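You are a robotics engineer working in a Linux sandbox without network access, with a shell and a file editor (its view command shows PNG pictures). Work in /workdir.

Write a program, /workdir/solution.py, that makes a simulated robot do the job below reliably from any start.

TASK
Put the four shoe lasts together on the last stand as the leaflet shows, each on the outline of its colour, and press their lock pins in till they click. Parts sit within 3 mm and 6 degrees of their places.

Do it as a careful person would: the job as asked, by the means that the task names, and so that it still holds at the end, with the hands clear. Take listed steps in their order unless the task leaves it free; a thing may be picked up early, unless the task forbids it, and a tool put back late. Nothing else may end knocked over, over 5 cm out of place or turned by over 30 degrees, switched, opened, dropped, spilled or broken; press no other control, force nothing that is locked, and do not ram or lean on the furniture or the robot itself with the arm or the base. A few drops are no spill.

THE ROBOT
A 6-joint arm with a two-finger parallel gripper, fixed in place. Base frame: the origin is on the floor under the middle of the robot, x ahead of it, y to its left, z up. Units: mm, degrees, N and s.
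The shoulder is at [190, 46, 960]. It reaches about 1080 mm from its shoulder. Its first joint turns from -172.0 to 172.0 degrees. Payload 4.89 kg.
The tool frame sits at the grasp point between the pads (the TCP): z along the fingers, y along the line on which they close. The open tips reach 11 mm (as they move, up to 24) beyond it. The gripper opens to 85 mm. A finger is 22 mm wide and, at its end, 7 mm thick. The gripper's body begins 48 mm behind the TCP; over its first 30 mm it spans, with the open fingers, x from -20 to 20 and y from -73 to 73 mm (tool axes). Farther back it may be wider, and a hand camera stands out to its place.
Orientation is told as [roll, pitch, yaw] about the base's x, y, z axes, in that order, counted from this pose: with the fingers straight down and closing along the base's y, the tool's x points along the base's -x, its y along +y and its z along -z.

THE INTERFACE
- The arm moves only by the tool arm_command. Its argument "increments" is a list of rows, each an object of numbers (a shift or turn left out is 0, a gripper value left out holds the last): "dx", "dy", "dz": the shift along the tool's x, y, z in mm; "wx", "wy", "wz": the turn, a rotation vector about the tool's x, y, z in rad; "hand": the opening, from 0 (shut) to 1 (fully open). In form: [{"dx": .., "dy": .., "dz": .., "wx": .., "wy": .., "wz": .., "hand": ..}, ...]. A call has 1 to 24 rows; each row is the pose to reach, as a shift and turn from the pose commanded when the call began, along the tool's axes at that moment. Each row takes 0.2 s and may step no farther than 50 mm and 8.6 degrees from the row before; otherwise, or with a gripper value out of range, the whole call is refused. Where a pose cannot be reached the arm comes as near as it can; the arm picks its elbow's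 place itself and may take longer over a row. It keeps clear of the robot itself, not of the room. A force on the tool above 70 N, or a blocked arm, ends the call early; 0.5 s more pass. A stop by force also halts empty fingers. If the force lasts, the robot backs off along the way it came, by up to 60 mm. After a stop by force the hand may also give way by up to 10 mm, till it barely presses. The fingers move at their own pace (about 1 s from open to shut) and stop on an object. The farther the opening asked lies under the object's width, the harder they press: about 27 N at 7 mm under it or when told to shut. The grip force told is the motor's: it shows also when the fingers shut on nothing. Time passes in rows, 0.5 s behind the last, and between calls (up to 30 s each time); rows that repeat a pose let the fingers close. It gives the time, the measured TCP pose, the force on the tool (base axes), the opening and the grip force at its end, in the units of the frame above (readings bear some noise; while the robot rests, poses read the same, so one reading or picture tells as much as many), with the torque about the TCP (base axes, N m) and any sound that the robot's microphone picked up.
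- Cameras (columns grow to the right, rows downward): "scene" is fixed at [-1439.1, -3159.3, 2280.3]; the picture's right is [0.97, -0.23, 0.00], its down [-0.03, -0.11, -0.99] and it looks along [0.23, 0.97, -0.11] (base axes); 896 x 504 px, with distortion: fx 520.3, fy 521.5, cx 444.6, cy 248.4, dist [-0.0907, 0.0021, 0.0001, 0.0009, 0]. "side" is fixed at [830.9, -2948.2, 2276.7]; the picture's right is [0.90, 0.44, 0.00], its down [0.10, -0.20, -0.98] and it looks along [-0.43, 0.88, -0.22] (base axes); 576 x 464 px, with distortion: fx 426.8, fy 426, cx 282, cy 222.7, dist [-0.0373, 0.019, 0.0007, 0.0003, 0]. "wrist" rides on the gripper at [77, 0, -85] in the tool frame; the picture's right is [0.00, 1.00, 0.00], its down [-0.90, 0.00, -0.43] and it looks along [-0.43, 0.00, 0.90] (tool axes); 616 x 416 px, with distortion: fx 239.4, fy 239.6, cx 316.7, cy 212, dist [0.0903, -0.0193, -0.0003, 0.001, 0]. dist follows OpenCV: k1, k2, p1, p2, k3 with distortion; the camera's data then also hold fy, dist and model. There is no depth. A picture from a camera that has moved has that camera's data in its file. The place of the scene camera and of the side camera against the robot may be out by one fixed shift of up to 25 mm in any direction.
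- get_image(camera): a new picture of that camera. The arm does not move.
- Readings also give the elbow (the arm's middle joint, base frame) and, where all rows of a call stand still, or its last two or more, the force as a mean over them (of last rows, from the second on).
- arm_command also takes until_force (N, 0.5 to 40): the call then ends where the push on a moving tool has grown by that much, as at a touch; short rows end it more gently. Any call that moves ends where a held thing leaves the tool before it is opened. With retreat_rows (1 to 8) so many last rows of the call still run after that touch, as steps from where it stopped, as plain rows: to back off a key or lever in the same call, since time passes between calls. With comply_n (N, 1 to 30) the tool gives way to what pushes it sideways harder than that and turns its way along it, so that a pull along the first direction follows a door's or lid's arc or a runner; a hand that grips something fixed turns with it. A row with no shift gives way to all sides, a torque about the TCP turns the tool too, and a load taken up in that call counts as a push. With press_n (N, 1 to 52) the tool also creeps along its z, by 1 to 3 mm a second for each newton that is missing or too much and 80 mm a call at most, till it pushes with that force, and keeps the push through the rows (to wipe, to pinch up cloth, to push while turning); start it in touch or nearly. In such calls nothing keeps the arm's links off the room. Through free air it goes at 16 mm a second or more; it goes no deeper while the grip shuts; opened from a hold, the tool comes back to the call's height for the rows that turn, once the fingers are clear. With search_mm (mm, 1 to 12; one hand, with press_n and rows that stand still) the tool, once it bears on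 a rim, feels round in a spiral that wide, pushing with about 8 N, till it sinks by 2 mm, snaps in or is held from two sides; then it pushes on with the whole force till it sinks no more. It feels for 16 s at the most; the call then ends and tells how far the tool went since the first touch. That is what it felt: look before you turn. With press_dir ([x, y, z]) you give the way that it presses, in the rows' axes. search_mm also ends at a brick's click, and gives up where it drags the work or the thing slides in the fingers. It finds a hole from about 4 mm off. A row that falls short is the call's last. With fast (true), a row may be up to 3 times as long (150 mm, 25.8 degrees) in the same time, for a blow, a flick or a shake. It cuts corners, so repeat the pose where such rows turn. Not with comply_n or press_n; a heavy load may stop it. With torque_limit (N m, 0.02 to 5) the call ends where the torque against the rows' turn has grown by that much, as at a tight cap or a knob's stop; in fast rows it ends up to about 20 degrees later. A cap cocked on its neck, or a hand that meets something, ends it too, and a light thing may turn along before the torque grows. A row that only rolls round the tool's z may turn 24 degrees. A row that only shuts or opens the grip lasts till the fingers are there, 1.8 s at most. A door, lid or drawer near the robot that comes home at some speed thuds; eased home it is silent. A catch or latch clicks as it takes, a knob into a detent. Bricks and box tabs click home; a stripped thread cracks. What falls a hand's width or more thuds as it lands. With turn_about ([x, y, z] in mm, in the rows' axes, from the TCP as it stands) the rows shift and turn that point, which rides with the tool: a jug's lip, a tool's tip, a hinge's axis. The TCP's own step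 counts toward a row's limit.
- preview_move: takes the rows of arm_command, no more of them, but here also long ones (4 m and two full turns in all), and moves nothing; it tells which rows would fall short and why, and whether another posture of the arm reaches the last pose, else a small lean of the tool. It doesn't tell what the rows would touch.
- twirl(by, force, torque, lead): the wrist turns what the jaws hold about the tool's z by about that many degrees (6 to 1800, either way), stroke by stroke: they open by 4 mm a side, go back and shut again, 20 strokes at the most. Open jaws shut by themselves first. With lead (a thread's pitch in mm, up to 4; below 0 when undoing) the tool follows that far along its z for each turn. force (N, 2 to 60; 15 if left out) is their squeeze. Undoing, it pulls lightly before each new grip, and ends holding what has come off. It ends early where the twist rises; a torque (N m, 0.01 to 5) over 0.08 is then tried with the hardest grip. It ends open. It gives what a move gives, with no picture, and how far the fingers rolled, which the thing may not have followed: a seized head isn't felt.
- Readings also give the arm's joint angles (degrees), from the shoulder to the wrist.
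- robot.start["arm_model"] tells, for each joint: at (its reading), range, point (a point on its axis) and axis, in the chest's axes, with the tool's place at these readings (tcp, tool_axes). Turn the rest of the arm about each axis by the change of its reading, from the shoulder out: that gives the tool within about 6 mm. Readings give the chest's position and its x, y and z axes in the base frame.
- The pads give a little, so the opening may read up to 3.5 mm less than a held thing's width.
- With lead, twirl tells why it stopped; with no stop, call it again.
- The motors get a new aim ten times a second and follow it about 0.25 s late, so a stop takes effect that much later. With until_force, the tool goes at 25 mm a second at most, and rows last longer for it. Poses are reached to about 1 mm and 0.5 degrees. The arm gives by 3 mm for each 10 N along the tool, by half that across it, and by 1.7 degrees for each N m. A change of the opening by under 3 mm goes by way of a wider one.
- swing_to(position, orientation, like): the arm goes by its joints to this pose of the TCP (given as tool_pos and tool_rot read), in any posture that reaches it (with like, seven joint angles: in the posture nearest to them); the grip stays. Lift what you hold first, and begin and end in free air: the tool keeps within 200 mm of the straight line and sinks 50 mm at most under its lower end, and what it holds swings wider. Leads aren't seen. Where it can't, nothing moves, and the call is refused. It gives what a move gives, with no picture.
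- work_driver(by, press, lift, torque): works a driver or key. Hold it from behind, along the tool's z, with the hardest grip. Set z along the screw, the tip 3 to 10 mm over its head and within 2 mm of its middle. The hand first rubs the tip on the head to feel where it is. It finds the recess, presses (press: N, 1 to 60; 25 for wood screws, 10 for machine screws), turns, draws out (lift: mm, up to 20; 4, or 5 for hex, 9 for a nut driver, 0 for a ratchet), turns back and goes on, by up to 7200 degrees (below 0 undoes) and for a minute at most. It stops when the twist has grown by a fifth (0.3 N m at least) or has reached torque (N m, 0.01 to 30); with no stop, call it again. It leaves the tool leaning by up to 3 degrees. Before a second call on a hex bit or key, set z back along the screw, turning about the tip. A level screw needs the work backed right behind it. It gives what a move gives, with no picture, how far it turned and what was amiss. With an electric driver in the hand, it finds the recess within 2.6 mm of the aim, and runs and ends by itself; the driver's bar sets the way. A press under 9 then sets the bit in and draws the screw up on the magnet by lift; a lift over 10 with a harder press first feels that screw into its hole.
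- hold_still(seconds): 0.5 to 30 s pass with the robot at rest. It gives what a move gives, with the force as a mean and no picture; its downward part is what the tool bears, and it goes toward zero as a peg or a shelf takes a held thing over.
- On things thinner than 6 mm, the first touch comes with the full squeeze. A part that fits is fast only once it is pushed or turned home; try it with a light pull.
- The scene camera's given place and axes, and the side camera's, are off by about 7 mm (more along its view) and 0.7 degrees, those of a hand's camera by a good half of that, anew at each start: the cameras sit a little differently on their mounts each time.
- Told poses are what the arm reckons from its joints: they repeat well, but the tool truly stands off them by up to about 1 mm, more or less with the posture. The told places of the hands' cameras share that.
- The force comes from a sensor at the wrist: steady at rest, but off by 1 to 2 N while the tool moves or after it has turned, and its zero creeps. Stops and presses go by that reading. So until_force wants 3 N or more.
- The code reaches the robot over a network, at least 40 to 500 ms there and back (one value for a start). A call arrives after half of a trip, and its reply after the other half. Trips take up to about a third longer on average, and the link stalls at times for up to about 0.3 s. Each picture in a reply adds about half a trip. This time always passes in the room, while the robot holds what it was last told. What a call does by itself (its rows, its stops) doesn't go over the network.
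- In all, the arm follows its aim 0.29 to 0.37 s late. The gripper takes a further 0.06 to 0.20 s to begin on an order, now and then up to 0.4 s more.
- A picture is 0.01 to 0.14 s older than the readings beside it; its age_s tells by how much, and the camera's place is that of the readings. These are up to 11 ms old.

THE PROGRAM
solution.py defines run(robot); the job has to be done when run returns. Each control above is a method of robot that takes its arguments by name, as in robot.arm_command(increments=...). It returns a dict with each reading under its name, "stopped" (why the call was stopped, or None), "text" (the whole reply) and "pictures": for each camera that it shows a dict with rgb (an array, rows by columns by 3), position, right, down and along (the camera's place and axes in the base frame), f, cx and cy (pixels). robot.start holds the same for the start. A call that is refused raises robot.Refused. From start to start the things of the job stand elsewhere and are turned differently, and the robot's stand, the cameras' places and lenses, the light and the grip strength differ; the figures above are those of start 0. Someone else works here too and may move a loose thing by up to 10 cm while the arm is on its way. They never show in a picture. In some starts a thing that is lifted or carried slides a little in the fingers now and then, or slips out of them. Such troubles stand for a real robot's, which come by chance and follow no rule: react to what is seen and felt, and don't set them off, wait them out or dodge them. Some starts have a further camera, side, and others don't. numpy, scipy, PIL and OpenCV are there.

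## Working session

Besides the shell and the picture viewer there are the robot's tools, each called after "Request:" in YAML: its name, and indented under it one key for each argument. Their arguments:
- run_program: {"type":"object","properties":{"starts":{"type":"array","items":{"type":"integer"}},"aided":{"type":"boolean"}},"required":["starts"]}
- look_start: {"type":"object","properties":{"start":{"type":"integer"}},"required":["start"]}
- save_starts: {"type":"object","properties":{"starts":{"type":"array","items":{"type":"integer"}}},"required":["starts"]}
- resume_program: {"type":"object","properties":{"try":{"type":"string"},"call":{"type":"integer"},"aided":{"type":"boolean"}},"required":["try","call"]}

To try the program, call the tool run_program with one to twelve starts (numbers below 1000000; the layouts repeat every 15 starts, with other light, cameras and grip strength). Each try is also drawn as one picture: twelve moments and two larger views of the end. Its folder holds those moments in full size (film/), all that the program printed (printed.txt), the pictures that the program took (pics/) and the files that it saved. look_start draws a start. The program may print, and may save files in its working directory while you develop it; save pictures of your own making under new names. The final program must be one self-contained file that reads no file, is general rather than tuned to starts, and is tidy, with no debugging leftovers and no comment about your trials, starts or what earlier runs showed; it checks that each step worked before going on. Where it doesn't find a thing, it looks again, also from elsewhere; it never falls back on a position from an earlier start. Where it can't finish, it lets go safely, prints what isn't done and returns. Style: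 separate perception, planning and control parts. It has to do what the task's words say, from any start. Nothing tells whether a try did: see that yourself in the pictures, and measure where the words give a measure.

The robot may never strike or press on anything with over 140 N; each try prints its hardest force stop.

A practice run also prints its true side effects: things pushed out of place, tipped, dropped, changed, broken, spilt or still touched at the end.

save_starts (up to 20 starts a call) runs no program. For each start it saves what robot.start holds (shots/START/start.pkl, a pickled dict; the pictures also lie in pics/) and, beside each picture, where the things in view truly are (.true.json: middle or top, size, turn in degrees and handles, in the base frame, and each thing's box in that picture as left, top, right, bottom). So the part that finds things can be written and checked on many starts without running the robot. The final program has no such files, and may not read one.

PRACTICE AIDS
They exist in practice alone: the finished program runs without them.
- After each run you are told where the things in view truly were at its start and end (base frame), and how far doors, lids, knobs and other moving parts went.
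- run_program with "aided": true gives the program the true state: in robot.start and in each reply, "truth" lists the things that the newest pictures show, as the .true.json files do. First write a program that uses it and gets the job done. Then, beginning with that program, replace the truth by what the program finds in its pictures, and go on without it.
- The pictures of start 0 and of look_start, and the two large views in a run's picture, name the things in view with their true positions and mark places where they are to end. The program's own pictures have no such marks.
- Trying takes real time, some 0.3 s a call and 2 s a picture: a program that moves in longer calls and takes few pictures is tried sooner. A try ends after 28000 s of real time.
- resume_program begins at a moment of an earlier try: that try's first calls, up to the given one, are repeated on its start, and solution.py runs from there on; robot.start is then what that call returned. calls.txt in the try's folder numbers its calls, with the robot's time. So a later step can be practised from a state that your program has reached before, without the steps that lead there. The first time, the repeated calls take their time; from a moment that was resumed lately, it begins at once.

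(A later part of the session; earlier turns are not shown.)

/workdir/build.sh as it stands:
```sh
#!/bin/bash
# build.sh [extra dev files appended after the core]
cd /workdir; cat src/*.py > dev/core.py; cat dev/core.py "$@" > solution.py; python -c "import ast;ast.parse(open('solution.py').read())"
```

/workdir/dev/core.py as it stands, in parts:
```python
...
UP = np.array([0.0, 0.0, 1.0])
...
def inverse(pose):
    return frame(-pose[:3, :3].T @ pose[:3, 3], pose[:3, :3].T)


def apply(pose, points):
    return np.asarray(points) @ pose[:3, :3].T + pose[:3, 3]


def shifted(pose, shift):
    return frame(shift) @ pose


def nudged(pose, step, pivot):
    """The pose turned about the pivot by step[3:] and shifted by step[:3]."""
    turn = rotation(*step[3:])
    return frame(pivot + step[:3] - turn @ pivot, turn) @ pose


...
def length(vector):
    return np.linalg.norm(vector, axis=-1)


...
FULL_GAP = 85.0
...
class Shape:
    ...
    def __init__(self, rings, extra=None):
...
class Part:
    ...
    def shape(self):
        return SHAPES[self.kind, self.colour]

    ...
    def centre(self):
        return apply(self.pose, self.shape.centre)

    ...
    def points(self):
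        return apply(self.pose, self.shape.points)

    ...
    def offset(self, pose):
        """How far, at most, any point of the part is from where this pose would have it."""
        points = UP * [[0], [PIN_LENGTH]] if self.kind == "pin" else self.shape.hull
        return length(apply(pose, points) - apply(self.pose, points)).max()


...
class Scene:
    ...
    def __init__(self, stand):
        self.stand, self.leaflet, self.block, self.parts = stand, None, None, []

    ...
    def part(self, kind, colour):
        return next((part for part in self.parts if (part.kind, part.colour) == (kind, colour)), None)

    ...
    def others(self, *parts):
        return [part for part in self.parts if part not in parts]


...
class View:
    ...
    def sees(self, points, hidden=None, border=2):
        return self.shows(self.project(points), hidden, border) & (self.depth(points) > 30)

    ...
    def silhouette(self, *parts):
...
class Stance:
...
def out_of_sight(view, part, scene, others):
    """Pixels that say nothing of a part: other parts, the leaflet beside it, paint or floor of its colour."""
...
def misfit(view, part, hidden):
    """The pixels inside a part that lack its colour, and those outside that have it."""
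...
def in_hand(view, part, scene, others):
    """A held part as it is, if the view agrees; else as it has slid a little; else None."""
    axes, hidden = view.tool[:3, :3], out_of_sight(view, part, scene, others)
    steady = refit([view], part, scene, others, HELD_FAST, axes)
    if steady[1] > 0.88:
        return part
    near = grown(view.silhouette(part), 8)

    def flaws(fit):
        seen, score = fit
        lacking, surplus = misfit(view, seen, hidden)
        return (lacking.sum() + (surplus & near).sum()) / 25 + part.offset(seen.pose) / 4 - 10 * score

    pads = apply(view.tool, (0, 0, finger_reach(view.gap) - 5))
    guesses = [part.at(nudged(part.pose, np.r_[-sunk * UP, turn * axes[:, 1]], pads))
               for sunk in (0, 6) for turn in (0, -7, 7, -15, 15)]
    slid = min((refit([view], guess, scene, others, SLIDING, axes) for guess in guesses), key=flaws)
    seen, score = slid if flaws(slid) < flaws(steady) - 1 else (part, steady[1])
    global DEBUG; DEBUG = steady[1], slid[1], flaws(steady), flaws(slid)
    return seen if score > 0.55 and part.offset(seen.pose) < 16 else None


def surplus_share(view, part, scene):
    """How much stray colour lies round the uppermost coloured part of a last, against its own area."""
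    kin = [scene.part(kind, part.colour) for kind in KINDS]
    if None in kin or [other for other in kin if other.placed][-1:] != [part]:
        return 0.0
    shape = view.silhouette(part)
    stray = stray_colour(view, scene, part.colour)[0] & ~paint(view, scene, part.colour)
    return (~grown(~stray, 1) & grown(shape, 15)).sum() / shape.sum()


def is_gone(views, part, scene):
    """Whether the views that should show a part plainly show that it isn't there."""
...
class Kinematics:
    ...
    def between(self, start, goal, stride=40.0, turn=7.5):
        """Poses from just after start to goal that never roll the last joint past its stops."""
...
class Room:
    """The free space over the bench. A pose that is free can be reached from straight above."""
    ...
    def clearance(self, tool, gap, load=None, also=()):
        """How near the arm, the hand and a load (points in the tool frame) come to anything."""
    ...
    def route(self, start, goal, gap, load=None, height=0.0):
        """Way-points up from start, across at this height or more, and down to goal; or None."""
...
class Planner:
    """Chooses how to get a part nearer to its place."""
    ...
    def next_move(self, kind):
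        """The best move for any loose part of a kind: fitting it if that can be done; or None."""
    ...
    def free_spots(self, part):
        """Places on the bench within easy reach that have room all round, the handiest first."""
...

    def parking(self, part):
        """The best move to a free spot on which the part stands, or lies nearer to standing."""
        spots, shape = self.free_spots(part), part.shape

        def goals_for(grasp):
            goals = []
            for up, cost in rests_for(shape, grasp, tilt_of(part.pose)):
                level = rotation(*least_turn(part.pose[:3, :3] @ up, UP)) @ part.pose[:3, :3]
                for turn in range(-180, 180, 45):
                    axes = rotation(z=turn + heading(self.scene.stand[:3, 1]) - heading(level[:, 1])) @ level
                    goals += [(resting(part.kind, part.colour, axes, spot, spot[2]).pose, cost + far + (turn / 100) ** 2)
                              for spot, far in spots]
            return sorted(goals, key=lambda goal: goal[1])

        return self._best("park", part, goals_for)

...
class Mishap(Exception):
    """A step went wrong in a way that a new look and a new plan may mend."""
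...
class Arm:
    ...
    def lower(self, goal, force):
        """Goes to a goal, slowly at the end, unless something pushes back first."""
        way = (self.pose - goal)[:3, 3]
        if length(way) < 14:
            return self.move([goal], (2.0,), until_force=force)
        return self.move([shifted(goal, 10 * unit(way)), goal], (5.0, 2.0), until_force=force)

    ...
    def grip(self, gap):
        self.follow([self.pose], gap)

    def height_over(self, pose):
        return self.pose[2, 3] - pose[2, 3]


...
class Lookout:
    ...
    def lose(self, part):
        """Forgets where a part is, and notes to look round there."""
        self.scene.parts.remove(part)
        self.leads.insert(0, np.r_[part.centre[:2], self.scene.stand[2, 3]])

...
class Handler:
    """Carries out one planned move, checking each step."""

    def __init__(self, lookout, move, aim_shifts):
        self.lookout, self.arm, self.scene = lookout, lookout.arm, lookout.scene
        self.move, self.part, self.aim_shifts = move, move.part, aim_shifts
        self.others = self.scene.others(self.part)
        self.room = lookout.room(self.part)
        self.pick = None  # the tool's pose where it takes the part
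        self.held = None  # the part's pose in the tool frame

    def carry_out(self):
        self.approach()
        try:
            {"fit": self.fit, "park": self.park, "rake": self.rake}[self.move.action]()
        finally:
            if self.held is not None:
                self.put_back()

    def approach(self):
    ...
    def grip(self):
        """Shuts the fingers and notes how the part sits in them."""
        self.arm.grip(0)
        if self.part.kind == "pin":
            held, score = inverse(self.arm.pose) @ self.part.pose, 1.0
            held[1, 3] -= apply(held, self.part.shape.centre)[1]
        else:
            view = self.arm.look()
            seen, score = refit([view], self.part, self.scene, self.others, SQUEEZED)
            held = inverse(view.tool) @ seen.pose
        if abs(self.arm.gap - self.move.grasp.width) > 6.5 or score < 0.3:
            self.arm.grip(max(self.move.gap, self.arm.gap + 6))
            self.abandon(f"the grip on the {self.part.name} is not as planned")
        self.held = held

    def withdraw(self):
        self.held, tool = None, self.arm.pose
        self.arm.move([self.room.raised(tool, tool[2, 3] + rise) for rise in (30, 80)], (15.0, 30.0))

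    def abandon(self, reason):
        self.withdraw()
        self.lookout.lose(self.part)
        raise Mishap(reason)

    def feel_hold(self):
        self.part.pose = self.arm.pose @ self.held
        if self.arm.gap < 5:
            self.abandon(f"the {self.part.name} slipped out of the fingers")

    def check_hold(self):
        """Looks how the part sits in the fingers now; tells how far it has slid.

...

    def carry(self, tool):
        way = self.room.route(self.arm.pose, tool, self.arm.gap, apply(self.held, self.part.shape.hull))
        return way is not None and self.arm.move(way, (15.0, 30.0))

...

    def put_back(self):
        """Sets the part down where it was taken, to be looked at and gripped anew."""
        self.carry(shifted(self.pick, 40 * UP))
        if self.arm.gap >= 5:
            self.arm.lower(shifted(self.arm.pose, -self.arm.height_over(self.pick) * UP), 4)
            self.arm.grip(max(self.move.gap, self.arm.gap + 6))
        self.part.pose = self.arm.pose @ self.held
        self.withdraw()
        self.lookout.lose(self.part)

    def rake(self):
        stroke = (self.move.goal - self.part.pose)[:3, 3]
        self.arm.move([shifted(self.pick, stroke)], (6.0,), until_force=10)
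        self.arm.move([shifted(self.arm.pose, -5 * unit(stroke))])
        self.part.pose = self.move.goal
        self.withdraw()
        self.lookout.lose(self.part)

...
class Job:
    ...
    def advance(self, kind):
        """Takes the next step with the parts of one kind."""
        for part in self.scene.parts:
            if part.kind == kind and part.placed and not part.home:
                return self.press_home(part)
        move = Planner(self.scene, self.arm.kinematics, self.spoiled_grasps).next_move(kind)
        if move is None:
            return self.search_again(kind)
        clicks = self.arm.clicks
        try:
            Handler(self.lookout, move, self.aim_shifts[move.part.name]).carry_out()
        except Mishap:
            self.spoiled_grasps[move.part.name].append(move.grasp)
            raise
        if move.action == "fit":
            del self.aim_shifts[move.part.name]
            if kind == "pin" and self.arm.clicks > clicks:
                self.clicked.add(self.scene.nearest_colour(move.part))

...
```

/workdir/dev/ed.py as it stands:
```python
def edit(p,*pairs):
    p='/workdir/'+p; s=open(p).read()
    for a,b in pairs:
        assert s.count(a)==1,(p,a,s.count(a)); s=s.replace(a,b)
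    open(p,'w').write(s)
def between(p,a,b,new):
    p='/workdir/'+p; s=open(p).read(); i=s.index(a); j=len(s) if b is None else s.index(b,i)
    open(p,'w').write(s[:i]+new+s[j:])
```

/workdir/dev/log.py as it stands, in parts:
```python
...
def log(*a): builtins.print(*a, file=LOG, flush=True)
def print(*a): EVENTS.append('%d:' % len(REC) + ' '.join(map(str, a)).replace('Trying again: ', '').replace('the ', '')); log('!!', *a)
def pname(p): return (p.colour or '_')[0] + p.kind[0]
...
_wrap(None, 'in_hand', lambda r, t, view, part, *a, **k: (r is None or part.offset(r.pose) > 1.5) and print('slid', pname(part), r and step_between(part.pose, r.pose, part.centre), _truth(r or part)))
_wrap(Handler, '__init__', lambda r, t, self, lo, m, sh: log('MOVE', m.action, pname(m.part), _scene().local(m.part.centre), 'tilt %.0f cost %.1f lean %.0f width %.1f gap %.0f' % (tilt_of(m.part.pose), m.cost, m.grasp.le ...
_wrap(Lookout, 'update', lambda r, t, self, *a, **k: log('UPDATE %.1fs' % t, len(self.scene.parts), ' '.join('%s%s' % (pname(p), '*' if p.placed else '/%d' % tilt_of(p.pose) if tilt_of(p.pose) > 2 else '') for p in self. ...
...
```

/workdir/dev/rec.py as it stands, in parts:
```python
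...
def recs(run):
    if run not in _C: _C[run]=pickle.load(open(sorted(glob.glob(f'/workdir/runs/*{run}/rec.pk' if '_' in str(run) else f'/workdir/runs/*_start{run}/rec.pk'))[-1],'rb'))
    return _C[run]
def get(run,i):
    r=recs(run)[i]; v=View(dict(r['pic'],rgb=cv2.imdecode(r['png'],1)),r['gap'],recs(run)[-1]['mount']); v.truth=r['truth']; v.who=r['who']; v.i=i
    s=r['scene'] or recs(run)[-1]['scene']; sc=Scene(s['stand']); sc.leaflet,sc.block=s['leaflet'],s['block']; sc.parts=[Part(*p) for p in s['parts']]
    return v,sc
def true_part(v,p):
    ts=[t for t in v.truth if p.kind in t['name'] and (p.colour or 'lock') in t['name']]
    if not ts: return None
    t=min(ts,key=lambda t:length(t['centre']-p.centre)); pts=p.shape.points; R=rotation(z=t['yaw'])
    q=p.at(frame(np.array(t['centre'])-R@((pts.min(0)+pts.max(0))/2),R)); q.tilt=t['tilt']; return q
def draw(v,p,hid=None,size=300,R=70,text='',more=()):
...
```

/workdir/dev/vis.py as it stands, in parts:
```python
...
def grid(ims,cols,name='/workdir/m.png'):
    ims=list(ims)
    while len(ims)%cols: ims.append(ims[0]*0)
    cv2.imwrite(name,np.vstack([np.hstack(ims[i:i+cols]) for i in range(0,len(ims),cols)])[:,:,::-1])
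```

View /workdir/m.png

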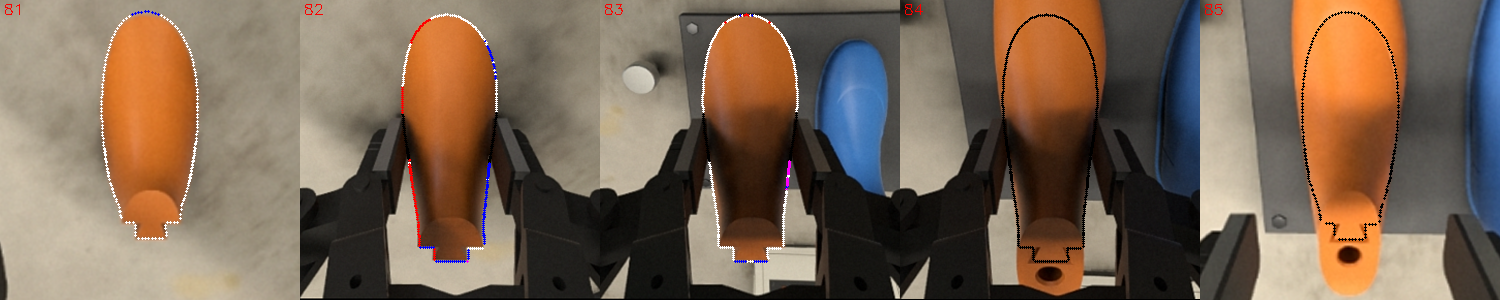

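```bash
cd /workdir && export OMP_NUM_THREADS=1 && python - <<'EOF'
exec(open('dev/ed.py').read())
between('src/48_track.py','    seen, score = slid if flaws','\n\ndef surplus_share','''    if flaws(slid) < flaws(steady) - 1 and slid[1] > 0.55 and part.offset(slid[0].pose) < 16:
        return slid[0]
    return part if flaws(steady) < 15 else None
''')
edit('src/64_grasps.py',('''    def parking(self, part):
''','''    def refuge(self, part, tool):
        """For a tool round a part, a like pose over a free spot; a pin goes back where it is."""
        room = Room(self.scene, self.kinematics, [part])
        foot = np.r_[part.centre[:2], part.points[:, 2].min()]
        spots = [] if part.kind == "pin" else self.free_spots(part)
        poses = (nudged(tool, np.r_[spot - foot, 0, 0, turn], foot)
                 for spot, _ in spots for turn in (0, 45, -45, 90, -90))
        return next((pose for pose in poses
                     if all(room.clearance(shifted(pose, rise * UP), FULL_GAP) > 8 for rise in (8, 70))), tool)

    def parking(self, part):
'''))
edit('src/72_job.py',
('''    def __init__(self, lookout, move, aim_shifts):
        self.lookout, self.arm, self.scene = lookout, lookout.arm, lookout.scene
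''','''    def __init__(self, lookout, planner, move, aim_shifts):
        self.lookout, self.arm, self.scene, self.planner = lookout, lookout.arm, lookout.scene, planner
'''),
('''        self.held = None  # the part's pose in the tool frame
''','''        self.held = None  # the part's pose in the tool frame
        self.width = None  # the opening at which it was gripped
'''),
('''                self.put_back()
''','''                self.put_aside()
'''),
('''        self.held = held

''','''        self.held, self.width = held, self.arm.gap

'''),
('''            self.abandon(f"the {self.part.name} slipped out of the fingers")
''','''            self.abandon(f"the {self.part.name} slipped out of the fingers")
        if abs(self.arm.gap - self.width) > 7:
            raise Mishap(f"the {self.part.name} has slid far in the fingers")
'''),
('''    def carry(self, tool):
        way = self.room.route(self.arm.pose, tool, self.arm.gap, apply(self.held, self.part.shape.hull))
        return''','''    def carry(self, tool, sag=0.0):
        """Takes the tool to a pose, leaving room for the part to hang lower by so much."""
        load = apply(self.held, self.part.shape.hull)
        way = self.room.route(self.arm.pose, tool, self.arm.gap, np.vstack([load, load - sag * tool[2, :3]]))
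        return'''),
('''        move = Planner(self.scene, self.arm.kinematics, self.spoiled_grasps).next_move(kind)
''','''        planner = Planner(self.scene, self.arm.kinematics, self.spoiled_grasps)
        move = planner.next_move(kind)
'''),
('Handler(self.lookout, move,','Handler(self.lookout, planner, move,'))
between('src/72_job.py','    def put_back(self):','    def rake(self):','''    def put_aside(self):
        """Sets the part down by feel, however it may hang, to be looked at and gripped anew."""
        self.part.pose = self.pick @ inverse(self.move.grasp.pose)
        refuge = self.planner.refuge(self.part, self.pick)
        self.carry(shifted(refuge, 70 * UP), sag=45)
        if self.arm.gap >= 5:
            self.arm.lower(shifted(self.arm.pose, -self.arm.height_over(refuge) * UP), 4)
            self.arm.grip(max(self.move.gap, self.arm.gap + 6) if refuge is self.pick else FULL_GAP)
        self.part.pose = self.arm.pose @ self.held
        self.withdraw()
        self.lookout.lose(self.part)

''')
edit('dev/log.py',("lambda r, t, self, lo, m, sh:","lambda r, t, self, lo, pl, m, sh:"))
EOF
./build.sh dev/log.py
cat > dev/t29.py <<'EOF'
from rec import *
import core
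for run in sys.argv[1:]:
    R=recs(run); mx=[]
    for i,r in enumerate(R):
        if not r['scene'] or r['who'].startswith(('grip','check_hold')) or len(r['scene']['parts'])<16: continue
        v,sc=get(run,i)
        for p in sc.parts:
            if p.kind=='pin': 
                if is_gone([v],p,sc): print(run[-3:],i,pname(p),'GONE',r['who'][:20],p.placed)
                continue
            if length(p.centre-v.eye)<420 and v.sees(p.centre):
                hid=out_of_sight(v,p,sc,[o for o in sc.others(p) if o.colour!=p.colour])
                if v.sees(p.points,hid).mean()>.5:
                    l=misfit(v,p,hid)[0].sum()/(v.silhouette(p)&~hid).sum(); s=surplus_share(v,p,sc)
                    q=(l+2*s)/(0.04 if p.placed else .2)
                    if q>0.4:
                        t=true_part(v,p); print(run[-3:],i,pname(p)+'*'*p.placed,'%.3f %.3f q%.1f'%(l,s,q),r['who'][:26],t and (t.centre-p.centre))
EOF
cd dev; (python t29.py 014_start101 014_start103 > /tmp/a.txt & python t29.py 014_start105 014_start107 > /tmp/b.txt; wait; cat /tmp/a.txt /tmp/b.txt)
```

```text
103 38 yh* 0.000 0.024 q1.2 approach<carry_out<advance [-0.1 -0.6 -1. ]
107 76 gi* 0.011 0.072 q3.9 fit<carry_out<advance [ -6.5   6.  -36. ]
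107 96 gi* 0.017 0.114 q6.1 fit<carry_out<advance [-6.5  6.  -0.3]
107 101 gi* 0.005 0.105 q5.4 fit<carry_out<advance [-6.5  6.  -0.3]
107 102 gi* 0.000 0.156 q7.8 _views_from<look_at<inspec [-6.5  6.  -0.3]
107 103 gi* 0.000 0.109 q5.4 _views_from<look_at<inspec [-6.5  6.  -0.3]
107 104 gi* 0.000 0.094 q4.7 _views_from<look_at<inspec [-6.5  6.  -0.3]
107 106 gi* 0.009 0.035 q2.0 fit<carry_out<advance [-6.5  6.  -0.3]
107 107 gi* 0.000 0.035 q1.7 approach<carry_out<advance [-6.5  6.  -0.3]
107 108 gi* 0.000 0.107 q5.4 fit<carry_out<advance [-7.5  6.  -0.3]
107 112 gi* 0.000 0.130 q6.5 fit<carry_out<advance [-7.5  6.  -0.3]
107 113 gi* 0.001 0.061 q3.1 _views_from<look_at<inspec [-7.5  6.  -0.3]
107 114 gi* 0.000 0.176 q8.8 _views_from<look_at<inspec [-7.5  6.  -0.3]
107 115 gi* 0.000 0.139 q6.9 _views_from<look_at<inspec [-7.5  6.  -0.3]
```

```bash
cd /workdir/dev && export OMP_NUM_THREADS=1 && python - <<'EOF'
from rec import *
ims=[]
for run,i,k in (('014_start103',38,('heel','yellow')),('014_start107',76,('instep','green')),('014_start107',102,('instep','green')),('014_start107',104,('instep','green'))):
    v,sc=get(run,i); p=sc.part(*k); ims.append(draw(v,p,None,R=90))
grid(ims,4)
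EOF
```

```text
(no output)
```

View /workdir/m.png

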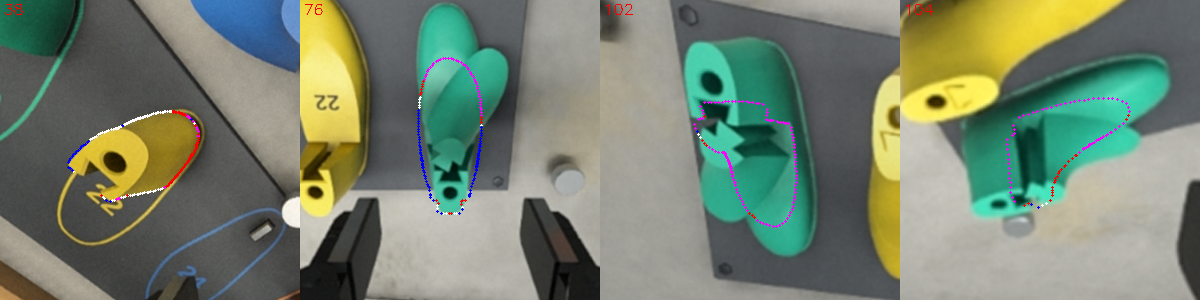

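```bash
cd /workdir && export OMP_NUM_THREADS=1 && python - <<'EOF'
exec(open('dev/ed.py').read())
between('src/48_track.py','def surplus_share','    shape = view.silhouette(part)\n    stray','''def surplus_share(view, part, scene):
    """How much stray colour lies round a fitted instep, against its own area.

    An instep stands on a part of its own colour, so that it lacks none when it is askew.
    """
    if part.kind != "instep" or not part.placed:
        return 0.0
''')
EOF
./build.sh dev/log.py
```

```text
(no output)
```

Request:
run_program:
  starts: [107,120,121,122,123,124,125,126]
  aided: true

```text
start 107: the program ran to its end; ended at 2547 s after 1005 calls; force stops 0; side effects: none; picture: runs/015_start107/film.png
truly, at the start (base frame, mm): green last heel middle [885.0, -8.0, 774.0], turned -32.0 degrees; green last forepart middle [620.0, -387.0, 751.0], turned -9.0 degrees; green instep block middle [583.0, 298.0, 763.0], turned 159.0 degrees; yellow last heel middle [740.0, -374.0, 774.0], turned 165.0 degrees; yellow last forepart middle [973.0, 200.0, 751.0], turned -76.0 degrees; yellow instep block middle [876.0, -203.0, 763.0], turned 106.0 degrees; blue last heel middle [817.0, 225.0, 774.0], turned 72.0 degrees; blue last forepart middle [570.0, -539.0, 751.0], turned 151.0 degrees; blue instep block middle [704.0, 264.0, 763.0], turned 77.0 degrees; orange last heel middle [851.0, -117.0, 774.0], turned 13.0 degrees; orange last forepart middle [627.0, 104.0, 751.0], turned -16.0 degrees; orange instep block middle [725.0, -634.0, 763.0], turned -67.0 degrees; lock pin middle [520.0, -164.0, 755.0], turned -179.0 degrees
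truly, at the end (base frame, mm): green last heel middle [832.0, -57.0, 767.0], turned -146.0 degrees; green last forepart middle [723.0, -3.0, 763.0], turned 180.0 degrees; green instep block middle [778.0, -66.0, 773.0], turned -146.0 degrees; yellow last heel middle [786.0, -91.0, 786.0], turned -180.0 degrees; yellow last forepart middle [715.0, 167.0, 751.0], turned -135.0 degrees; yellow instep block middle [725.0, 176.0, 785.0], turned -135.0 degrees; blue last heel middle [787.0, -179.0, 786.0], turned -180.0 degrees; blue last forepart middle [716.0, -180.0, 763.0], turned -180.0 degrees; blue instep block middle [731.0, -179.0, 797.0], turned 180.0 degrees; orange last heel middle [788.0, -267.0, 786.0], turned 180.0 degrees; orange last forepart middle [713.0, -267.0, 763.0], turned 180.0 degrees; orange instep block middle [730.0, -267.0, 797.0], turned -180.0 degrees; lock pin middle [778.0, -2.0, 775.0], turned -41.0 degrees; lock pin middle [782.0, -91.0, 815.0], turned 177.0 degrees; lock pin middle [782.0, -179.0, 815.0], turned -180.0 degrees; lock pin middle [782.0, -267.0, 815.0], turned -173.0 degrees
placed 11 clicks 3 looks 348 t 2546.7 cpu 562 | repart has sh|228:yellow forepart has sh|231:slid yf None TRUE-me [|231:lose yf TRUE-me [ 3.5 |231:yellow forepart has tu|234:lose yh TRUE-me [-26.4|240:lose _p TRUE-me [  0.8|240:lose _p TRUE-me [0.9 7|259:yellow heel has shifte|264:feel|265:slid yh [ 1.6  0.1 -4.|278:lose _p TRUE-me [-16. |296:lose _p TRUE-me [-48.8|299:lose _p TRUE-me [ -32.|345:lose _p TRUE-me [ -12.|348:Not done, as a heel is

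start 120: the program ran to its end; ended at 921 s after 425 calls; force stops 0; side effects: none; picture: runs/015_start120/film.png
truly, at the start (base frame, mm): green last heel middle [884.0, 290.0, 774.0], turned 178.0 degrees; green last forepart middle [594.0, -535.0, 751.0], turned 121.0 degrees; green instep block middle [805.0, 155.0, 763.0], turned -59.0 degrees; yellow last heel middle [799.0, -341.0, 774.0], turned 138.0 degrees; yellow last forepart middle [681.0, 216.0, 751.0], turned -90.0 degrees; yellow instep block middle [519.0, -346.0, 763.0], turned -148.0 degrees; blue last heel middle [510.0, 345.0, 774.0], turned 143.0 degrees; blue last forepart middle [739.0, -486.0, 751.0], turned -19.0 degrees; blue instep block middle [777.0, 247.0, 763.0], turned -16.0 degrees; orange last heel middle [604.0, -350.0, 774.0], turned 100.0 degrees; orange last forepart middle [535.0, 168.0, 751.0], turned -173.0 degrees; orange instep block middle [919.0, -505.0, 763.0], turned -118.0 degrees; lock pin middle [819.0, -49.0, 755.0], turned -109.0 degrees; lock pin middle [693.0, -274.0, 755.0], turned -80.0 degrees; lock pin middle [801.0, -168.0, 755.0], turned 163.0 degrees; lock pin middle [574.0, -435.0, 755.0], turned -104.0 degrees
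truly, at the end (base frame, mm): green last heel middle [735.0, 47.0, 786.0], turned 180.0 degrees; green last forepart middle [671.0, 47.0, 763.0], turned -180.0 degrees; green instep block middle [685.0, 48.0, 797.0], turned 179.0 degrees; yellow last heel middle [736.0, -41.0, 786.0], turned -180.0 degrees; yellow last forepart middle [668.0, -41.0, 763.0], turned 180.0 degrees; yellow instep block middle [683.0, -41.0, 797.0], turned -180.0 degrees; blue last heel middle [737.0, -129.0, 786.0], turned 180.0 degrees; blue last forepart middle [666.0, -129.0, 763.0], turned 180.0 degrees; blue instep block middle [681.0, -129.0, 797.0], turned 180.0 degrees; orange last heel middle [738.0, -217.0, 786.0], turned -180.0 degrees; orange last forepart middle [662.0, -218.0, 763.0], turned -180.0 degrees; orange instep block middle [679.0, -217.0, 797.0], turned -180.0 degrees; lock pin middle [732.0, -41.0, 815.0], turned -112.0 degrees; lock pin middle [732.0, 47.0, 815.0], turned 15.0 degrees; lock pin middle [732.0, -129.0, 815.0], turned 161.0 degrees; lock pin middle [732.0, -217.0, 815.0], turned -60.0 degrees
placed 16 clicks 4 looks 115 t 920.7 cpu 42 | 23:slid gh [-0.2  0.5 -1.9|27:lose _p TRUE-me [-1.7 -|27:something has been move|48:lose gf TRUE-me [-80.4 |48:grip on green forepart |64:slid bf [-2.7 -0.3 -0.5|93:slid oi [ 1.9 -1.1 -4.2|94:slid oi [ 0.3  0.1  0.1|115:Done: four lasts are t

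start 121: the program ran to its end; ended at 862 s after 411 calls; force stops 0; side effects: none; picture: runs/015_start121/film.png
truly, at the start (base frame, mm): green last heel middle [592.0, 277.0, 774.0], turned 151.0 degrees; green last forepart middle [369.0, -461.0, 751.0], turned 109.0 degrees; green instep block middle [734.0, 365.0, 763.0], turned 159.0 degrees; yellow last heel middle [685.0, -214.0, 774.0], turned 155.0 degrees; yellow last forepart middle [431.0, 152.0, 751.0], turned 133.0 degrees; yellow instep block middle [544.0, -372.0, 763.0], turned -176.0 degrees; blue last heel middle [678.0, -92.0, 774.0], turned -153.0 degrees; blue last forepart middle [486.0, -477.0, 751.0], turned 19.0 degrees; blue instep block middle [453.0, 298.0, 763.0], turned -118.0 degrees; orange last heel middle [842.0, -358.0, 774.0], turned 149.0 degrees; orange last forepart middle [584.0, 158.0, 751.0], turned -77.0 degrees; orange instep block middle [550.0, -616.0, 763.0], turned -11.0 degrees; lock pin middle [344.0, -375.0, 755.0], turned -5.0 degrees; lock pin middle [420.0, -228.0, 755.0], turned 26.0 degrees; lock pin middle [317.0, -116.0, 755.0], turned -33.0 degrees; lock pin middle [582.0, -437.0, 755.0], turned 8.0 degrees
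truly, at the end (base frame, mm): green last heel middle [585.0, -3.0, 786.0], turned -180.0 degrees; green last forepart middle [521.0, -3.0, 763.0], turned 180.0 degrees; green instep block middle [536.0, -3.0, 797.0], turned -180.0 degrees; yellow last heel middle [586.0, -91.0, 786.0], turned 180.0 degrees; yellow last forepart middle [519.0, -91.0, 763.0], turned 179.0 degrees; yellow instep block middle [533.0, -91.0, 797.0], turned -180.0 degrees; blue last heel middle [587.0, -179.0, 786.0], turned -179.0 degrees; blue last forepart middle [516.0, -180.0, 763.0], turned -180.0 degrees; blue instep block middle [531.0, -180.0, 797.0], turned -179.0 degrees; orange last heel middle [588.0, -267.0, 786.0], turned -180.0 degrees; orange last forepart middle [513.0, -268.0, 763.0], turned -180.0 degrees; orange instep block middle [529.0, -267.0, 797.0], turned -180.0 degrees; lock pin middle [582.0, -267.0, 815.0], turned 39.0 degrees; lock pin middle [582.0, -3.0, 815.0], turned 87.0 degrees; lock pin middle [582.0, -91.0, 815.0], turned -37.0 degrees; lock pin middle [582.0, -179.0, 815.0], turned 7.0 degrees
placed 16 clicks 4 looks 112 t 862.3 cpu 54 | 70:slid gi [-0.2  0.1 -1.5|74:slid bi [ 0.5 -0.4 -0.3|76:slid bi [-0.9  0.3  0.5|82:slid oi [-0.1  0.2 -2. |88:lose _p TRUE-me [-114.8|88:lock pin slipped out of|97:lose _p TRUE-me [ 24.6 |97:something has been move|112:Done: four lasts are t

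start 122: the program ran to its end; ended at 862 s after 425 calls; force stops 0; side effects: none; picture: runs/015_start122/film.png
truly, at the start (base frame, mm): green last heel middle [885.0, -8.0, 774.0], turned -32.0 degrees; green last forepart middle [620.0, -387.0, 751.0], turned -9.0 degrees; green instep block middle [583.0, 298.0, 763.0], turned 159.0 degrees; yellow last heel middle [740.0, -374.0, 774.0], turned 165.0 degrees; yellow last forepart middle [973.0, 200.0, 751.0], turned -76.0 degrees; yellow instep block middle [876.0, -203.0, 763.0], turned 106.0 degrees; blue last heel middle [817.0, 225.0, 774.0], turned 72.0 degrees; blue last forepart middle [570.0, -539.0, 751.0], turned 151.0 degrees; blue instep block middle [704.0, 264.0, 763.0], turned 77.0 degrees; orange last heel middle [851.0, -117.0, 774.0], turned 13.0 degrees; orange last forepart middle [627.0, 104.0, 751.0], turned -16.0 degrees; orange instep block middle [725.0, -634.0, 763.0], turned -67.0 degrees; lock pin middle [800.0, 95.0, 755.0], turned -49.0 degrees; lock pin middle [523.0, -453.0, 755.0], turned 134.0 degrees; lock pin middle [520.0, -164.0, 755.0], turned -179.0 degrees; lock pin middle [671.0, -327.0, 755.0], turned -173.0 degrees
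truly, at the end (base frame, mm): green last heel middle [785.0, -3.0, 786.0], turned 180.0 degrees; green last forepart middle [721.0, -3.0, 763.0], turned 180.0 degrees; green instep block middle [735.0, -3.0, 797.0], turned 180.0 degrees; yellow last heel middle [786.0, -91.0, 786.0], turned -180.0 degrees; yellow last forepart middle [719.0, -91.0, 763.0], turned 180.0 degrees; yellow instep block middle [733.0, -91.0, 797.0], turned 180.0 degrees; blue last heel middle [787.0, -179.0, 786.0], turned 179.0 degrees; blue last forepart middle [716.0, -179.0, 763.0], turned -180.0 degrees; blue instep block middle [732.0, -178.0, 797.0], turned 179.0 degrees; orange last heel middle [789.0, -267.0, 786.0], turned 179.0 degrees; orange last forepart middle [713.0, -267.0, 763.0], turned 180.0 degrees; orange instep block middle [729.0, -267.0, 797.0], turned 180.0 degrees; lock pin middle [782.0, -3.0, 815.0], turned -47.0 degrees; lock pin middle [782.0, -179.0, 815.0], turned 177.0 degrees; lock pin middle [782.0, -91.0, 815.0], turned 177.0 degrees; lock pin middle [782.0, -267.0, 815.0], turned -172.0 degrees
placed 16 clicks 4 looks 109 t 861.8 cpu 31 | 18:slid yh [ 0.3  1.6 -1.4|19:feel|20:slid yh [-0.3 -1.9 -1.6|21:slid yh [ 0.1  0.4  2.6|58:lose yf TRUE-me [117.7 |64:slid yf [-1.8 -0.2 -0.3|72:lose gi TRUE-me [-73.3 |72:green instep slipped ou|83:slid bi [ 0.5 -0.4 -0.5|83:feel|109:Done: four lasts are t

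start 123: the program ran to its end; ended at 563 s after 273 calls; force stops 0; side effects: none; picture: runs/015_start123/film.png
truly, at the start (base frame, mm): green last heel middle [768.0, 50.0, 774.0], turned 12.0 degrees; green last forepart middle [339.0, -637.0, 751.0], turned -87.0 degrees; green instep block middle [864.0, -111.0, 763.0], turned -65.0 degrees; yellow last heel middle [536.0, -741.0, 774.0], turned -130.0 degrees; yellow last forepart middle [588.0, -59.0, 751.0], turned -148.0 degrees; yellow instep block middle [578.0, -661.0, 763.0], turned 150.0 degrees; blue last heel middle [895.0, -2.0, 774.0], turned -177.0 degrees; blue last forepart middle [278.0, -475.0, 751.0], turned 54.0 degrees; blue instep block middle [991.0, -122.0, 763.0], turned 52.0 degrees; orange last heel middle [438.0, -579.0, 774.0], turned -95.0 degrees; orange last forepart middle [734.0, -130.0, 751.0], turned -69.0 degrees; orange instep block middle [214.0, -684.0, 763.0], turned -127.0 degrees; lock pin middle [309.0, -334.0, 755.0], turned 50.0 degrees; lock pin middle [388.0, -196.0, 755.0], turned -37.0 degrees; lock pin middle [331.0, -398.0, 755.0], turned 36.0 degrees; lock pin middle [495.0, -232.0, 755.0], turned -8.0 degrees
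truly, at the end (base frame, mm): green last heel middle [694.0, -275.0, 786.0], turned 135.0 degrees; green last forepart middle [339.0, -637.0, 751.0], turned -87.0 degrees; green instep block middle [864.0, -111.0, 763.0], turned -65.0 degrees; yellow last heel middle [633.0, -338.0, 786.0], turned 135.0 degrees; yellow last forepart middle [588.0, -59.0, 751.0], turned -148.0 degrees; yellow instep block middle [578.0, -661.0, 763.0], turned 150.0 degrees; blue last heel middle [572.0, -401.0, 786.0], turned 135.0 degrees; blue last forepart middle [278.0, -475.0, 751.0], turned 54.0 degrees; blue instep block middle [991.0, -122.0, 763.0], turned 52.0 degrees; orange last heel middle [350.0, -804.0, 756.0], turned 102.0 degrees; orange last forepart middle [734.0, -130.0, 751.0], turned -69.0 degrees; orange instep block middle [214.0, -684.0, 763.0], turned -127.0 degrees; filter hood middle [74.0, -739.0, 751.0], turned -45.0 degrees; lamp module middle [32.0, -810.0, 751.0], turned 45.0 degrees; lamp leaflet middle [126.0, -1166.0, 873.0], turned -135.0 degrees
placed 3 clicks 0 looks 100 t 563.0 cpu 33 | RUE-me [ -99.7|17:yellow heel slipped out|22:lose oh TRUE-me [-48.4 |22:orange heel slipped out|31:feel|32:slid gh [-0.   0.3 -1.3|38:slid bh [-0.9 -0.4 -2.5|44:lose oh TRUE-me [ 1.8 -|50:slid oh None TRUE-me [-|50:lose oh TRUE-me [150.9 |50:orange heel has turned |56:lose oh TRUE-me [0.4 0.|66:lose oh TRUE-me [0.4 0.|78:lose oh TRUE-me [0.4 0.|90:lose oh TRUE-me [0.5 0.|100:Not done, as a heel is

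start 124: the program ran to its end; ended at 830 s after 428 calls; force stops 0; side effects: none; picture: runs/015_start124/film.png
truly, at the start (base frame, mm): green last heel middle [844.0, 233.0, 774.0], turned -86.0 degrees; green last forepart middle [749.0, -279.0, 751.0], turned -141.0 degrees; green instep block middle [879.0, 127.0, 763.0], turned 81.0 degrees; yellow last heel middle [552.0, -240.0, 774.0], turned 66.0 degrees; yellow last forepart middle [943.0, 429.0, 751.0], turned 88.0 degrees; yellow instep block middle [809.0, -461.0, 763.0], turned -45.0 degrees; blue last heel middle [552.0, 451.0, 774.0], turned 106.0 degrees; blue last forepart middle [669.0, -437.0, 751.0], turned -79.0 degrees; blue instep block middle [847.0, 327.0, 763.0], turned 38.0 degrees; orange last heel middle [939.0, -233.0, 774.0], turned -111.0 degrees; orange last forepart middle [632.0, 305.0, 751.0], turned 178.0 degrees; orange instep block middle [1033.0, -254.0, 763.0], turned -119.0 degrees; lock pin middle [617.0, 96.0, 755.0], turned 49.0 degrees; lock pin middle [630.0, 193.0, 755.0], turned 25.0 degrees; lock pin middle [564.0, 175.0, 755.0], turned -147.0 degrees; lock pin middle [894.0, 41.0, 755.0], turned 137.0 degrees
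truly, at the end (base frame, mm): green last heel middle [785.0, 147.0, 786.0], turned -180.0 degrees; green last forepart middle [721.0, 147.0, 763.0], turned 180.0 degrees; green instep block middle [735.0, 147.0, 797.0], turned -180.0 degrees; yellow last heel middle [786.0, 59.0, 786.0], turned 180.0 degrees; yellow last forepart middle [718.0, 59.0, 763.0], turned 180.0 degrees; yellow instep block middle [733.0, 59.0, 797.0], turned 180.0 degrees; blue last heel middle [787.0, -29.0, 786.0], turned 180.0 degrees; blue last forepart middle [715.0, -29.0, 763.0], turned 180.0 degrees; blue instep block middle [731.0, -28.0, 797.0], turned 180.0 degrees; orange last heel middle [789.0, -117.0, 786.0], turned 180.0 degrees; orange last forepart middle [712.0, -117.0, 763.0], turned 180.0 degrees; orange instep block middle [729.0, -116.0, 797.0], turned 179.0 degrees; lock pin middle [782.0, 59.0, 815.0], turned 47.0 degrees; lock pin middle [782.0, -117.0, 815.0], turned -20.0 degrees; lock pin middle [782.0, 147.0, 815.0], turned -147.0 degrees; lock pin middle [782.0, -29.0, 815.0], turned 135.0 degrees
placed 16 clicks 4 looks 113 t 830.0 cpu 31 | 32:lose oh TRUE-me [-21.2 |32:grip on orange heel is |92:slid oi [ 0.5  1.8 -2. |113:Done: four lasts are t

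start 125: the program ran to its end; ended at 814 s after 375 calls; force stops 0; side effects: none; picture: runs/015_start125/film.png
truly, at the start (base frame, mm): green last heel middle [603.0, 252.0, 774.0], turned -177.0 degrees; green last forepart middle [712.0, -467.0, 751.0], turned 162.0 degrees; green instep block middle [865.0, 205.0, 763.0], turned -135.0 degrees; yellow last heel middle [541.0, -251.0, 774.0], turned 64.0 degrees; yellow last forepart middle [699.0, 171.0, 751.0], turned -171.0 degrees; yellow instep block middle [594.0, -441.0, 763.0], turned -8.0 degrees; blue last heel middle [891.0, 80.0, 774.0], turned 59.0 degrees; blue last forepart middle [616.0, -632.0, 751.0], turned -46.0 degrees; blue instep block middle [925.0, 325.0, 763.0], turned 23.0 degrees; orange last heel middle [671.0, -369.0, 774.0], turned -6.0 degrees; orange last forepart middle [714.0, 406.0, 751.0], turned 144.0 degrees; orange instep block middle [848.0, -381.0, 763.0], turned -27.0 degrees; lock pin middle [856.0, 8.0, 755.0], turned 160.0 degrees; lock pin middle [782.0, 62.0, 755.0], turned -34.0 degrees; lock pin middle [533.0, 176.0, 755.0], turned -122.0 degrees; lock pin middle [608.0, -124.0, 756.0], turned -5.0 degrees
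truly, at the end (base frame, mm): green last heel middle [785.0, -3.0, 786.0], turned -180.0 degrees; green last forepart middle [721.0, -4.0, 763.0], turned -180.0 degrees; green instep block middle [735.0, -3.0, 797.0], turned 180.0 degrees; yellow last heel middle [786.0, -91.0, 786.0], turned -180.0 degrees; yellow last forepart middle [718.0, -91.0, 763.0], turned 180.0 degrees; yellow instep block middle [733.0, -91.0, 797.0], turned -180.0 degrees; blue last heel middle [787.0, -179.0, 786.0], turned -180.0 degrees; blue last forepart middle [716.0, -180.0, 763.0], turned -180.0 degrees; blue instep block middle [731.0, -179.0, 797.0], turned -180.0 degrees; orange last heel middle [789.0, -267.0, 786.0], turned 180.0 degrees; orange last forepart middle [712.0, -267.0, 763.0], turned 180.0 degrees; orange instep block middle [729.0, -267.0, 797.0], turned 180.0 degrees; lock pin middle [782.0, -3.0, 815.0], turned 159.0 degrees; lock pin middle [782.0, -267.0, 815.0], turned -82.0 degrees; lock pin middle [782.0, -179.0, 815.0], turned -164.0 degrees; lock pin middle [782.0, -91.0, 815.0], turned -9.0 degrees
placed 16 clicks 4 looks 98 t 814.1 cpu 33 | 30:lose _p TRUE-me [ 0.   |72:feel|98:Done: four lasts are to

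start 126: the program ran to its end; ended at 872 s after 396 calls; force stops 0; side effects: none; picture: runs/015_start126/film.png
truly, at the start (base frame, mm): green last heel middle [758.0, 232.0, 774.0], turned 93.0 degrees; green last forepart middle [808.0, -295.0, 751.0], turned -10.0 degrees; green instep block middle [851.0, 423.0, 763.0], turned -15.0 degrees; yellow last heel middle [801.0, -393.0, 774.0], turned -35.0 degrees; yellow last forepart middle [881.0, 173.0, 751.0], turned 152.0 degrees; yellow instep block middle [542.0, -390.0, 763.0], turned -96.0 degrees; blue last heel middle [685.0, 375.0, 774.0], turned 70.0 degrees; blue last forepart middle [780.0, -574.0, 751.0], turned 44.0 degrees; blue instep block middle [589.0, 374.0, 763.0], turned 90.0 degrees; orange last heel middle [872.0, -157.0, 774.0], turned 172.0 degrees; orange last forepart middle [661.0, 205.0, 751.0], turned -51.0 degrees; orange instep block middle [641.0, -427.0, 763.0], turned 30.0 degrees; lock pin middle [622.0, -327.0, 755.0], turned 22.0 degrees; lock pin middle [622.0, 50.0, 755.0], turned 43.0 degrees; lock pin middle [892.0, -9.0, 755.0], turned -81.0 degrees; lock pin middle [548.0, 64.0, 755.0], turned -40.0 degrees
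truly, at the end (base frame, mm): green last heel middle [785.0, 47.0, 786.0], turned -180.0 degrees; green last forepart middle [721.0, 46.0, 763.0], turned -179.0 degrees; green instep block middle [735.0, 47.0, 797.0], turned -180.0 degrees; yellow last heel middle [786.0, -41.0, 786.0], turned -180.0 degrees; yellow last forepart middle [718.0, -41.0, 763.0], turned 180.0 degrees; yellow instep block middle [733.0, -41.0, 797.0], turned -180.0 degrees; blue last heel middle [787.0, -129.0, 786.0], turned 180.0 degrees; blue last forepart middle [716.0, -129.0, 763.0], turned -180.0 degrees; blue instep block middle [732.0, -129.0, 797.0], turned -180.0 degrees; orange last heel middle [789.0, -217.0, 786.0], turned -180.0 degrees; orange last forepart middle [714.0, -217.0, 763.0], turned 180.0 degrees; orange instep block middle [730.0, -217.0, 797.0], turned 180.0 degrees; lock pin middle [782.0, -217.0, 815.0], turned 19.0 degrees; lock pin middle [782.0, 47.0, 815.0], turned 42.0 degrees; lock pin middle [782.0, -41.0, 815.0], turned -90.0 degrees; lock pin middle [782.0, -129.0, 815.0], turned -39.0 degrees
placed 16 clicks 4 looks 103 t 872.0 cpu 31 | 54:lose bf TRUE-me [ 77.9 |68:slid bi [ 0.8 -0.4 -0.4|75:slid gi [ 2.2 -0.6 -1.3|76:slid gi [-1.8  0.2  0.6|103:Done: four lasts are t
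```

```bash
cd /workdir && grep -n -E "^!!|^MOVE|^PRESS" runs/015_start107/log.txt | sed -E 's/ +/ /g; s/axis.*//' | cut -c1-120 | head -60
```

```text
33:MOVE fit yh [ 28.5 238.2 19.3] tilt 0 cost 0.3 lean 0 width 40.1 gap 62 
56:MOVE fit gh [-123.4 -125.1 19.3] tilt 0 cost 0.3 lean 0 width 37.9 gap 60 
79:MOVE fit bh [ -53.6 -364. 19.3] tilt 0 cost 0.4 lean 0 width 42.4 gap 64 
92:!! lose bh TRUE-me [ 6.6 62.1 -0.1] yaw -5 tilt 0/0
93:!! Trying again: the grip on the blue heel is not as planned.
101:MOVE fit oh [-90.5 -18.4 19.3] tilt 0 cost 0.5 lean 0 width 44.7 gap 67 
124:MOVE fit bh [ -61. -427. 19.3] tilt 0 cost 0.7 lean 0 width 42.4 gap 64 
154:MOVE fit bf [191.7 405.8 -1.5] tilt 0 cost 0.0 lean 0 width 52.6 gap 68 
177:MOVE fit of [ 140.9 -240.1 -1.5] tilt 0 cost 0.6 lean 0 width 55.5 gap 70 
201:MOVE fit gf [146.4 251.8 -1.5] tilt 0 cost 0.7 lean 0 width 47.0 gap 62 
225:MOVE rake yf [-207.5 -338.2 -1.5] tilt 0 cost -5.2 lean 15 width 24.0 gap 24 
237:!! lose yf TRUE-me [117.7 25.2 -0.1] yaw 1 tilt 0/0
246:MOVE fit yf [ -98.2 -313.9 -1.5] tilt 0 cost 0.3 lean 0 width 49.8 gap 65 
275:PRESS yf 15 -0.3
283:MOVE fit gi [ 170.7 -427.6 2.9] tilt 0 cost 0.8 lean 0 width 38.4 gap 60 
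302:!! slid gi [ 0.5 -0.1 -0.6 -1.1 2.9 -1.4] TRUE-me [-1.2 -0.9 -0.1] yaw 2 tilt 0/3
311:!! feel
314:!! slid gi [ -2.9 0.2 -2. 0.1 -14. 0.5] TRUE-me [ 0.8 -1.1 -0.4] yaw 1 tilt 18/15
328:MOVE fit yi [-114.4 81.3 2.8] tilt 0 cost 1.2 lean 0 width 40.7 gap 56 
351:MOVE fit bi [ 64.8 -384.6 2.7] tilt 0 cost 1.6 lean 0 width 43.0 gap 58 
374:MOVE fit oi [ 45.4 485.7 2.6] tilt 0 cost 1.6 lean 0 width 45.2 gap 60 
387:!! lose oi TRUE-me [ 36.6 -208.5 -67.8] yaw 65 tilt 0/0
388:!! Trying again: the orange instep slipped out of the fingers.
396:MOVE fit oi [ 55.3 378. 2.6] tilt 0 cost 1.8 lean 0 width 45.3 gap 60 
425:!! lose gi TRUE-me [ 0.7 -0.8 -0.1] yaw 1 tilt 0/0
430:MOVE fit gi [ -43.3 -182.6 2.9] tilt 0 cost 6.2 lean 0 width 31.8 gap 42 
433:!! lose yi TRUE-me [-0.2 -0.9 -0.1] yaw 0 tilt 0/0
434:!! lose yf TRUE-me [ 0.5 -1.6 -0.1] yaw 1 tilt 0/0
435:!! lose gi TRUE-me [-83.4 -57.8 33.9] yaw 151 tilt 0/0
436:!! Trying again: something has been moved.
467:!! lose gi TRUE-me [ 0.7 -0.8 -3.1] yaw 1 tilt 0/0
502:PRESS yf 15 45.5
506:PRESS yf 30 45.5
507:!! Trying again: the yellow forepart does not go home.
508:MOVE fit yf [ 43.3 -43.4 56. ] tilt 0 cost 2.7 lean 10 width 49.8 gap 65 
512:!! lose yf TRUE-me [ 0.5 -1.6 -45.7] yaw 1 tilt 0/0
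513:!! Trying again: the yellow forepart is not as it was.
520:!! lose yi TRUE-me [ 1.8 -0.9 -3.1] yaw 0 tilt 0/0
530:PRESS yf 15 45.4
534:PRESS yf 30 45.4
535:!! Trying again: the yellow forepart does not go home.
536:MOVE fit yf [ 43.3 -43.4 55.9] tilt 0 cost 2.4 lean 0 width 49.8 gap 65 
540:!! lose yf TRUE-me [ 1.5 -1.6 -45.6] yaw 1 tilt 0/0
541:!! Trying again: the yellow forepart is not as it was.
550:MOVE fit yf [ 41.4 -46.7 10.5] tilt 0 cost 2.9 lean 0 width 49.8 gap 65 
554:!! Trying again: the yellow forepart has shifted.
555:MOVE fit yf [ 42.1 -42.9 10.5] tilt 0 cost 2.7 lean 0 width 49.8 gap 65 
569:!! slid yf [ 1.5 -0.3 0.3 -0.3 -1.2 -0.2] TRUE-me [-0.2 -0.8 -0.4] yaw 0 tilt 0/1
595:PRESS gi 15 -0.7
601:PRESS yi 15 -0.6
612:MOVE fit _p [244.8 28.9 10.5] tilt 0 cost 0.8 lean 0 width 24.9 gap 40 
634:PRESS _p 15 -0.3
635:MOVE fit _p [ 93.1 191.8 10.5] tilt 0 cost 0.8 lean 0 width 24.9 gap 40 
657:PRESS _p 15 -0.4
658:MOVE fit _p [240.9 317.7 10.5] tilt 0 cost 0.8 lean 0 width 24.9 gap 40 
680:PRESS _p 15 -0.4
681:MOVE fit _p [ -35.7 -229.4 10.5] tilt 0 cost 0.8 lean 0 width 25.0 gap 40 
698:!! lose _p TRUE-me [ -3.3 0.3 -39.6] yaw 0 tilt 13/0
705:!! lose gf TRUE-me [ 1.6 -0.6 -0.1] yaw 0 tilt 0/0
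706:!! lose gh TRUE-me [ 47.3 -54.7 -19.1] yaw 34 tilt 91/0
```

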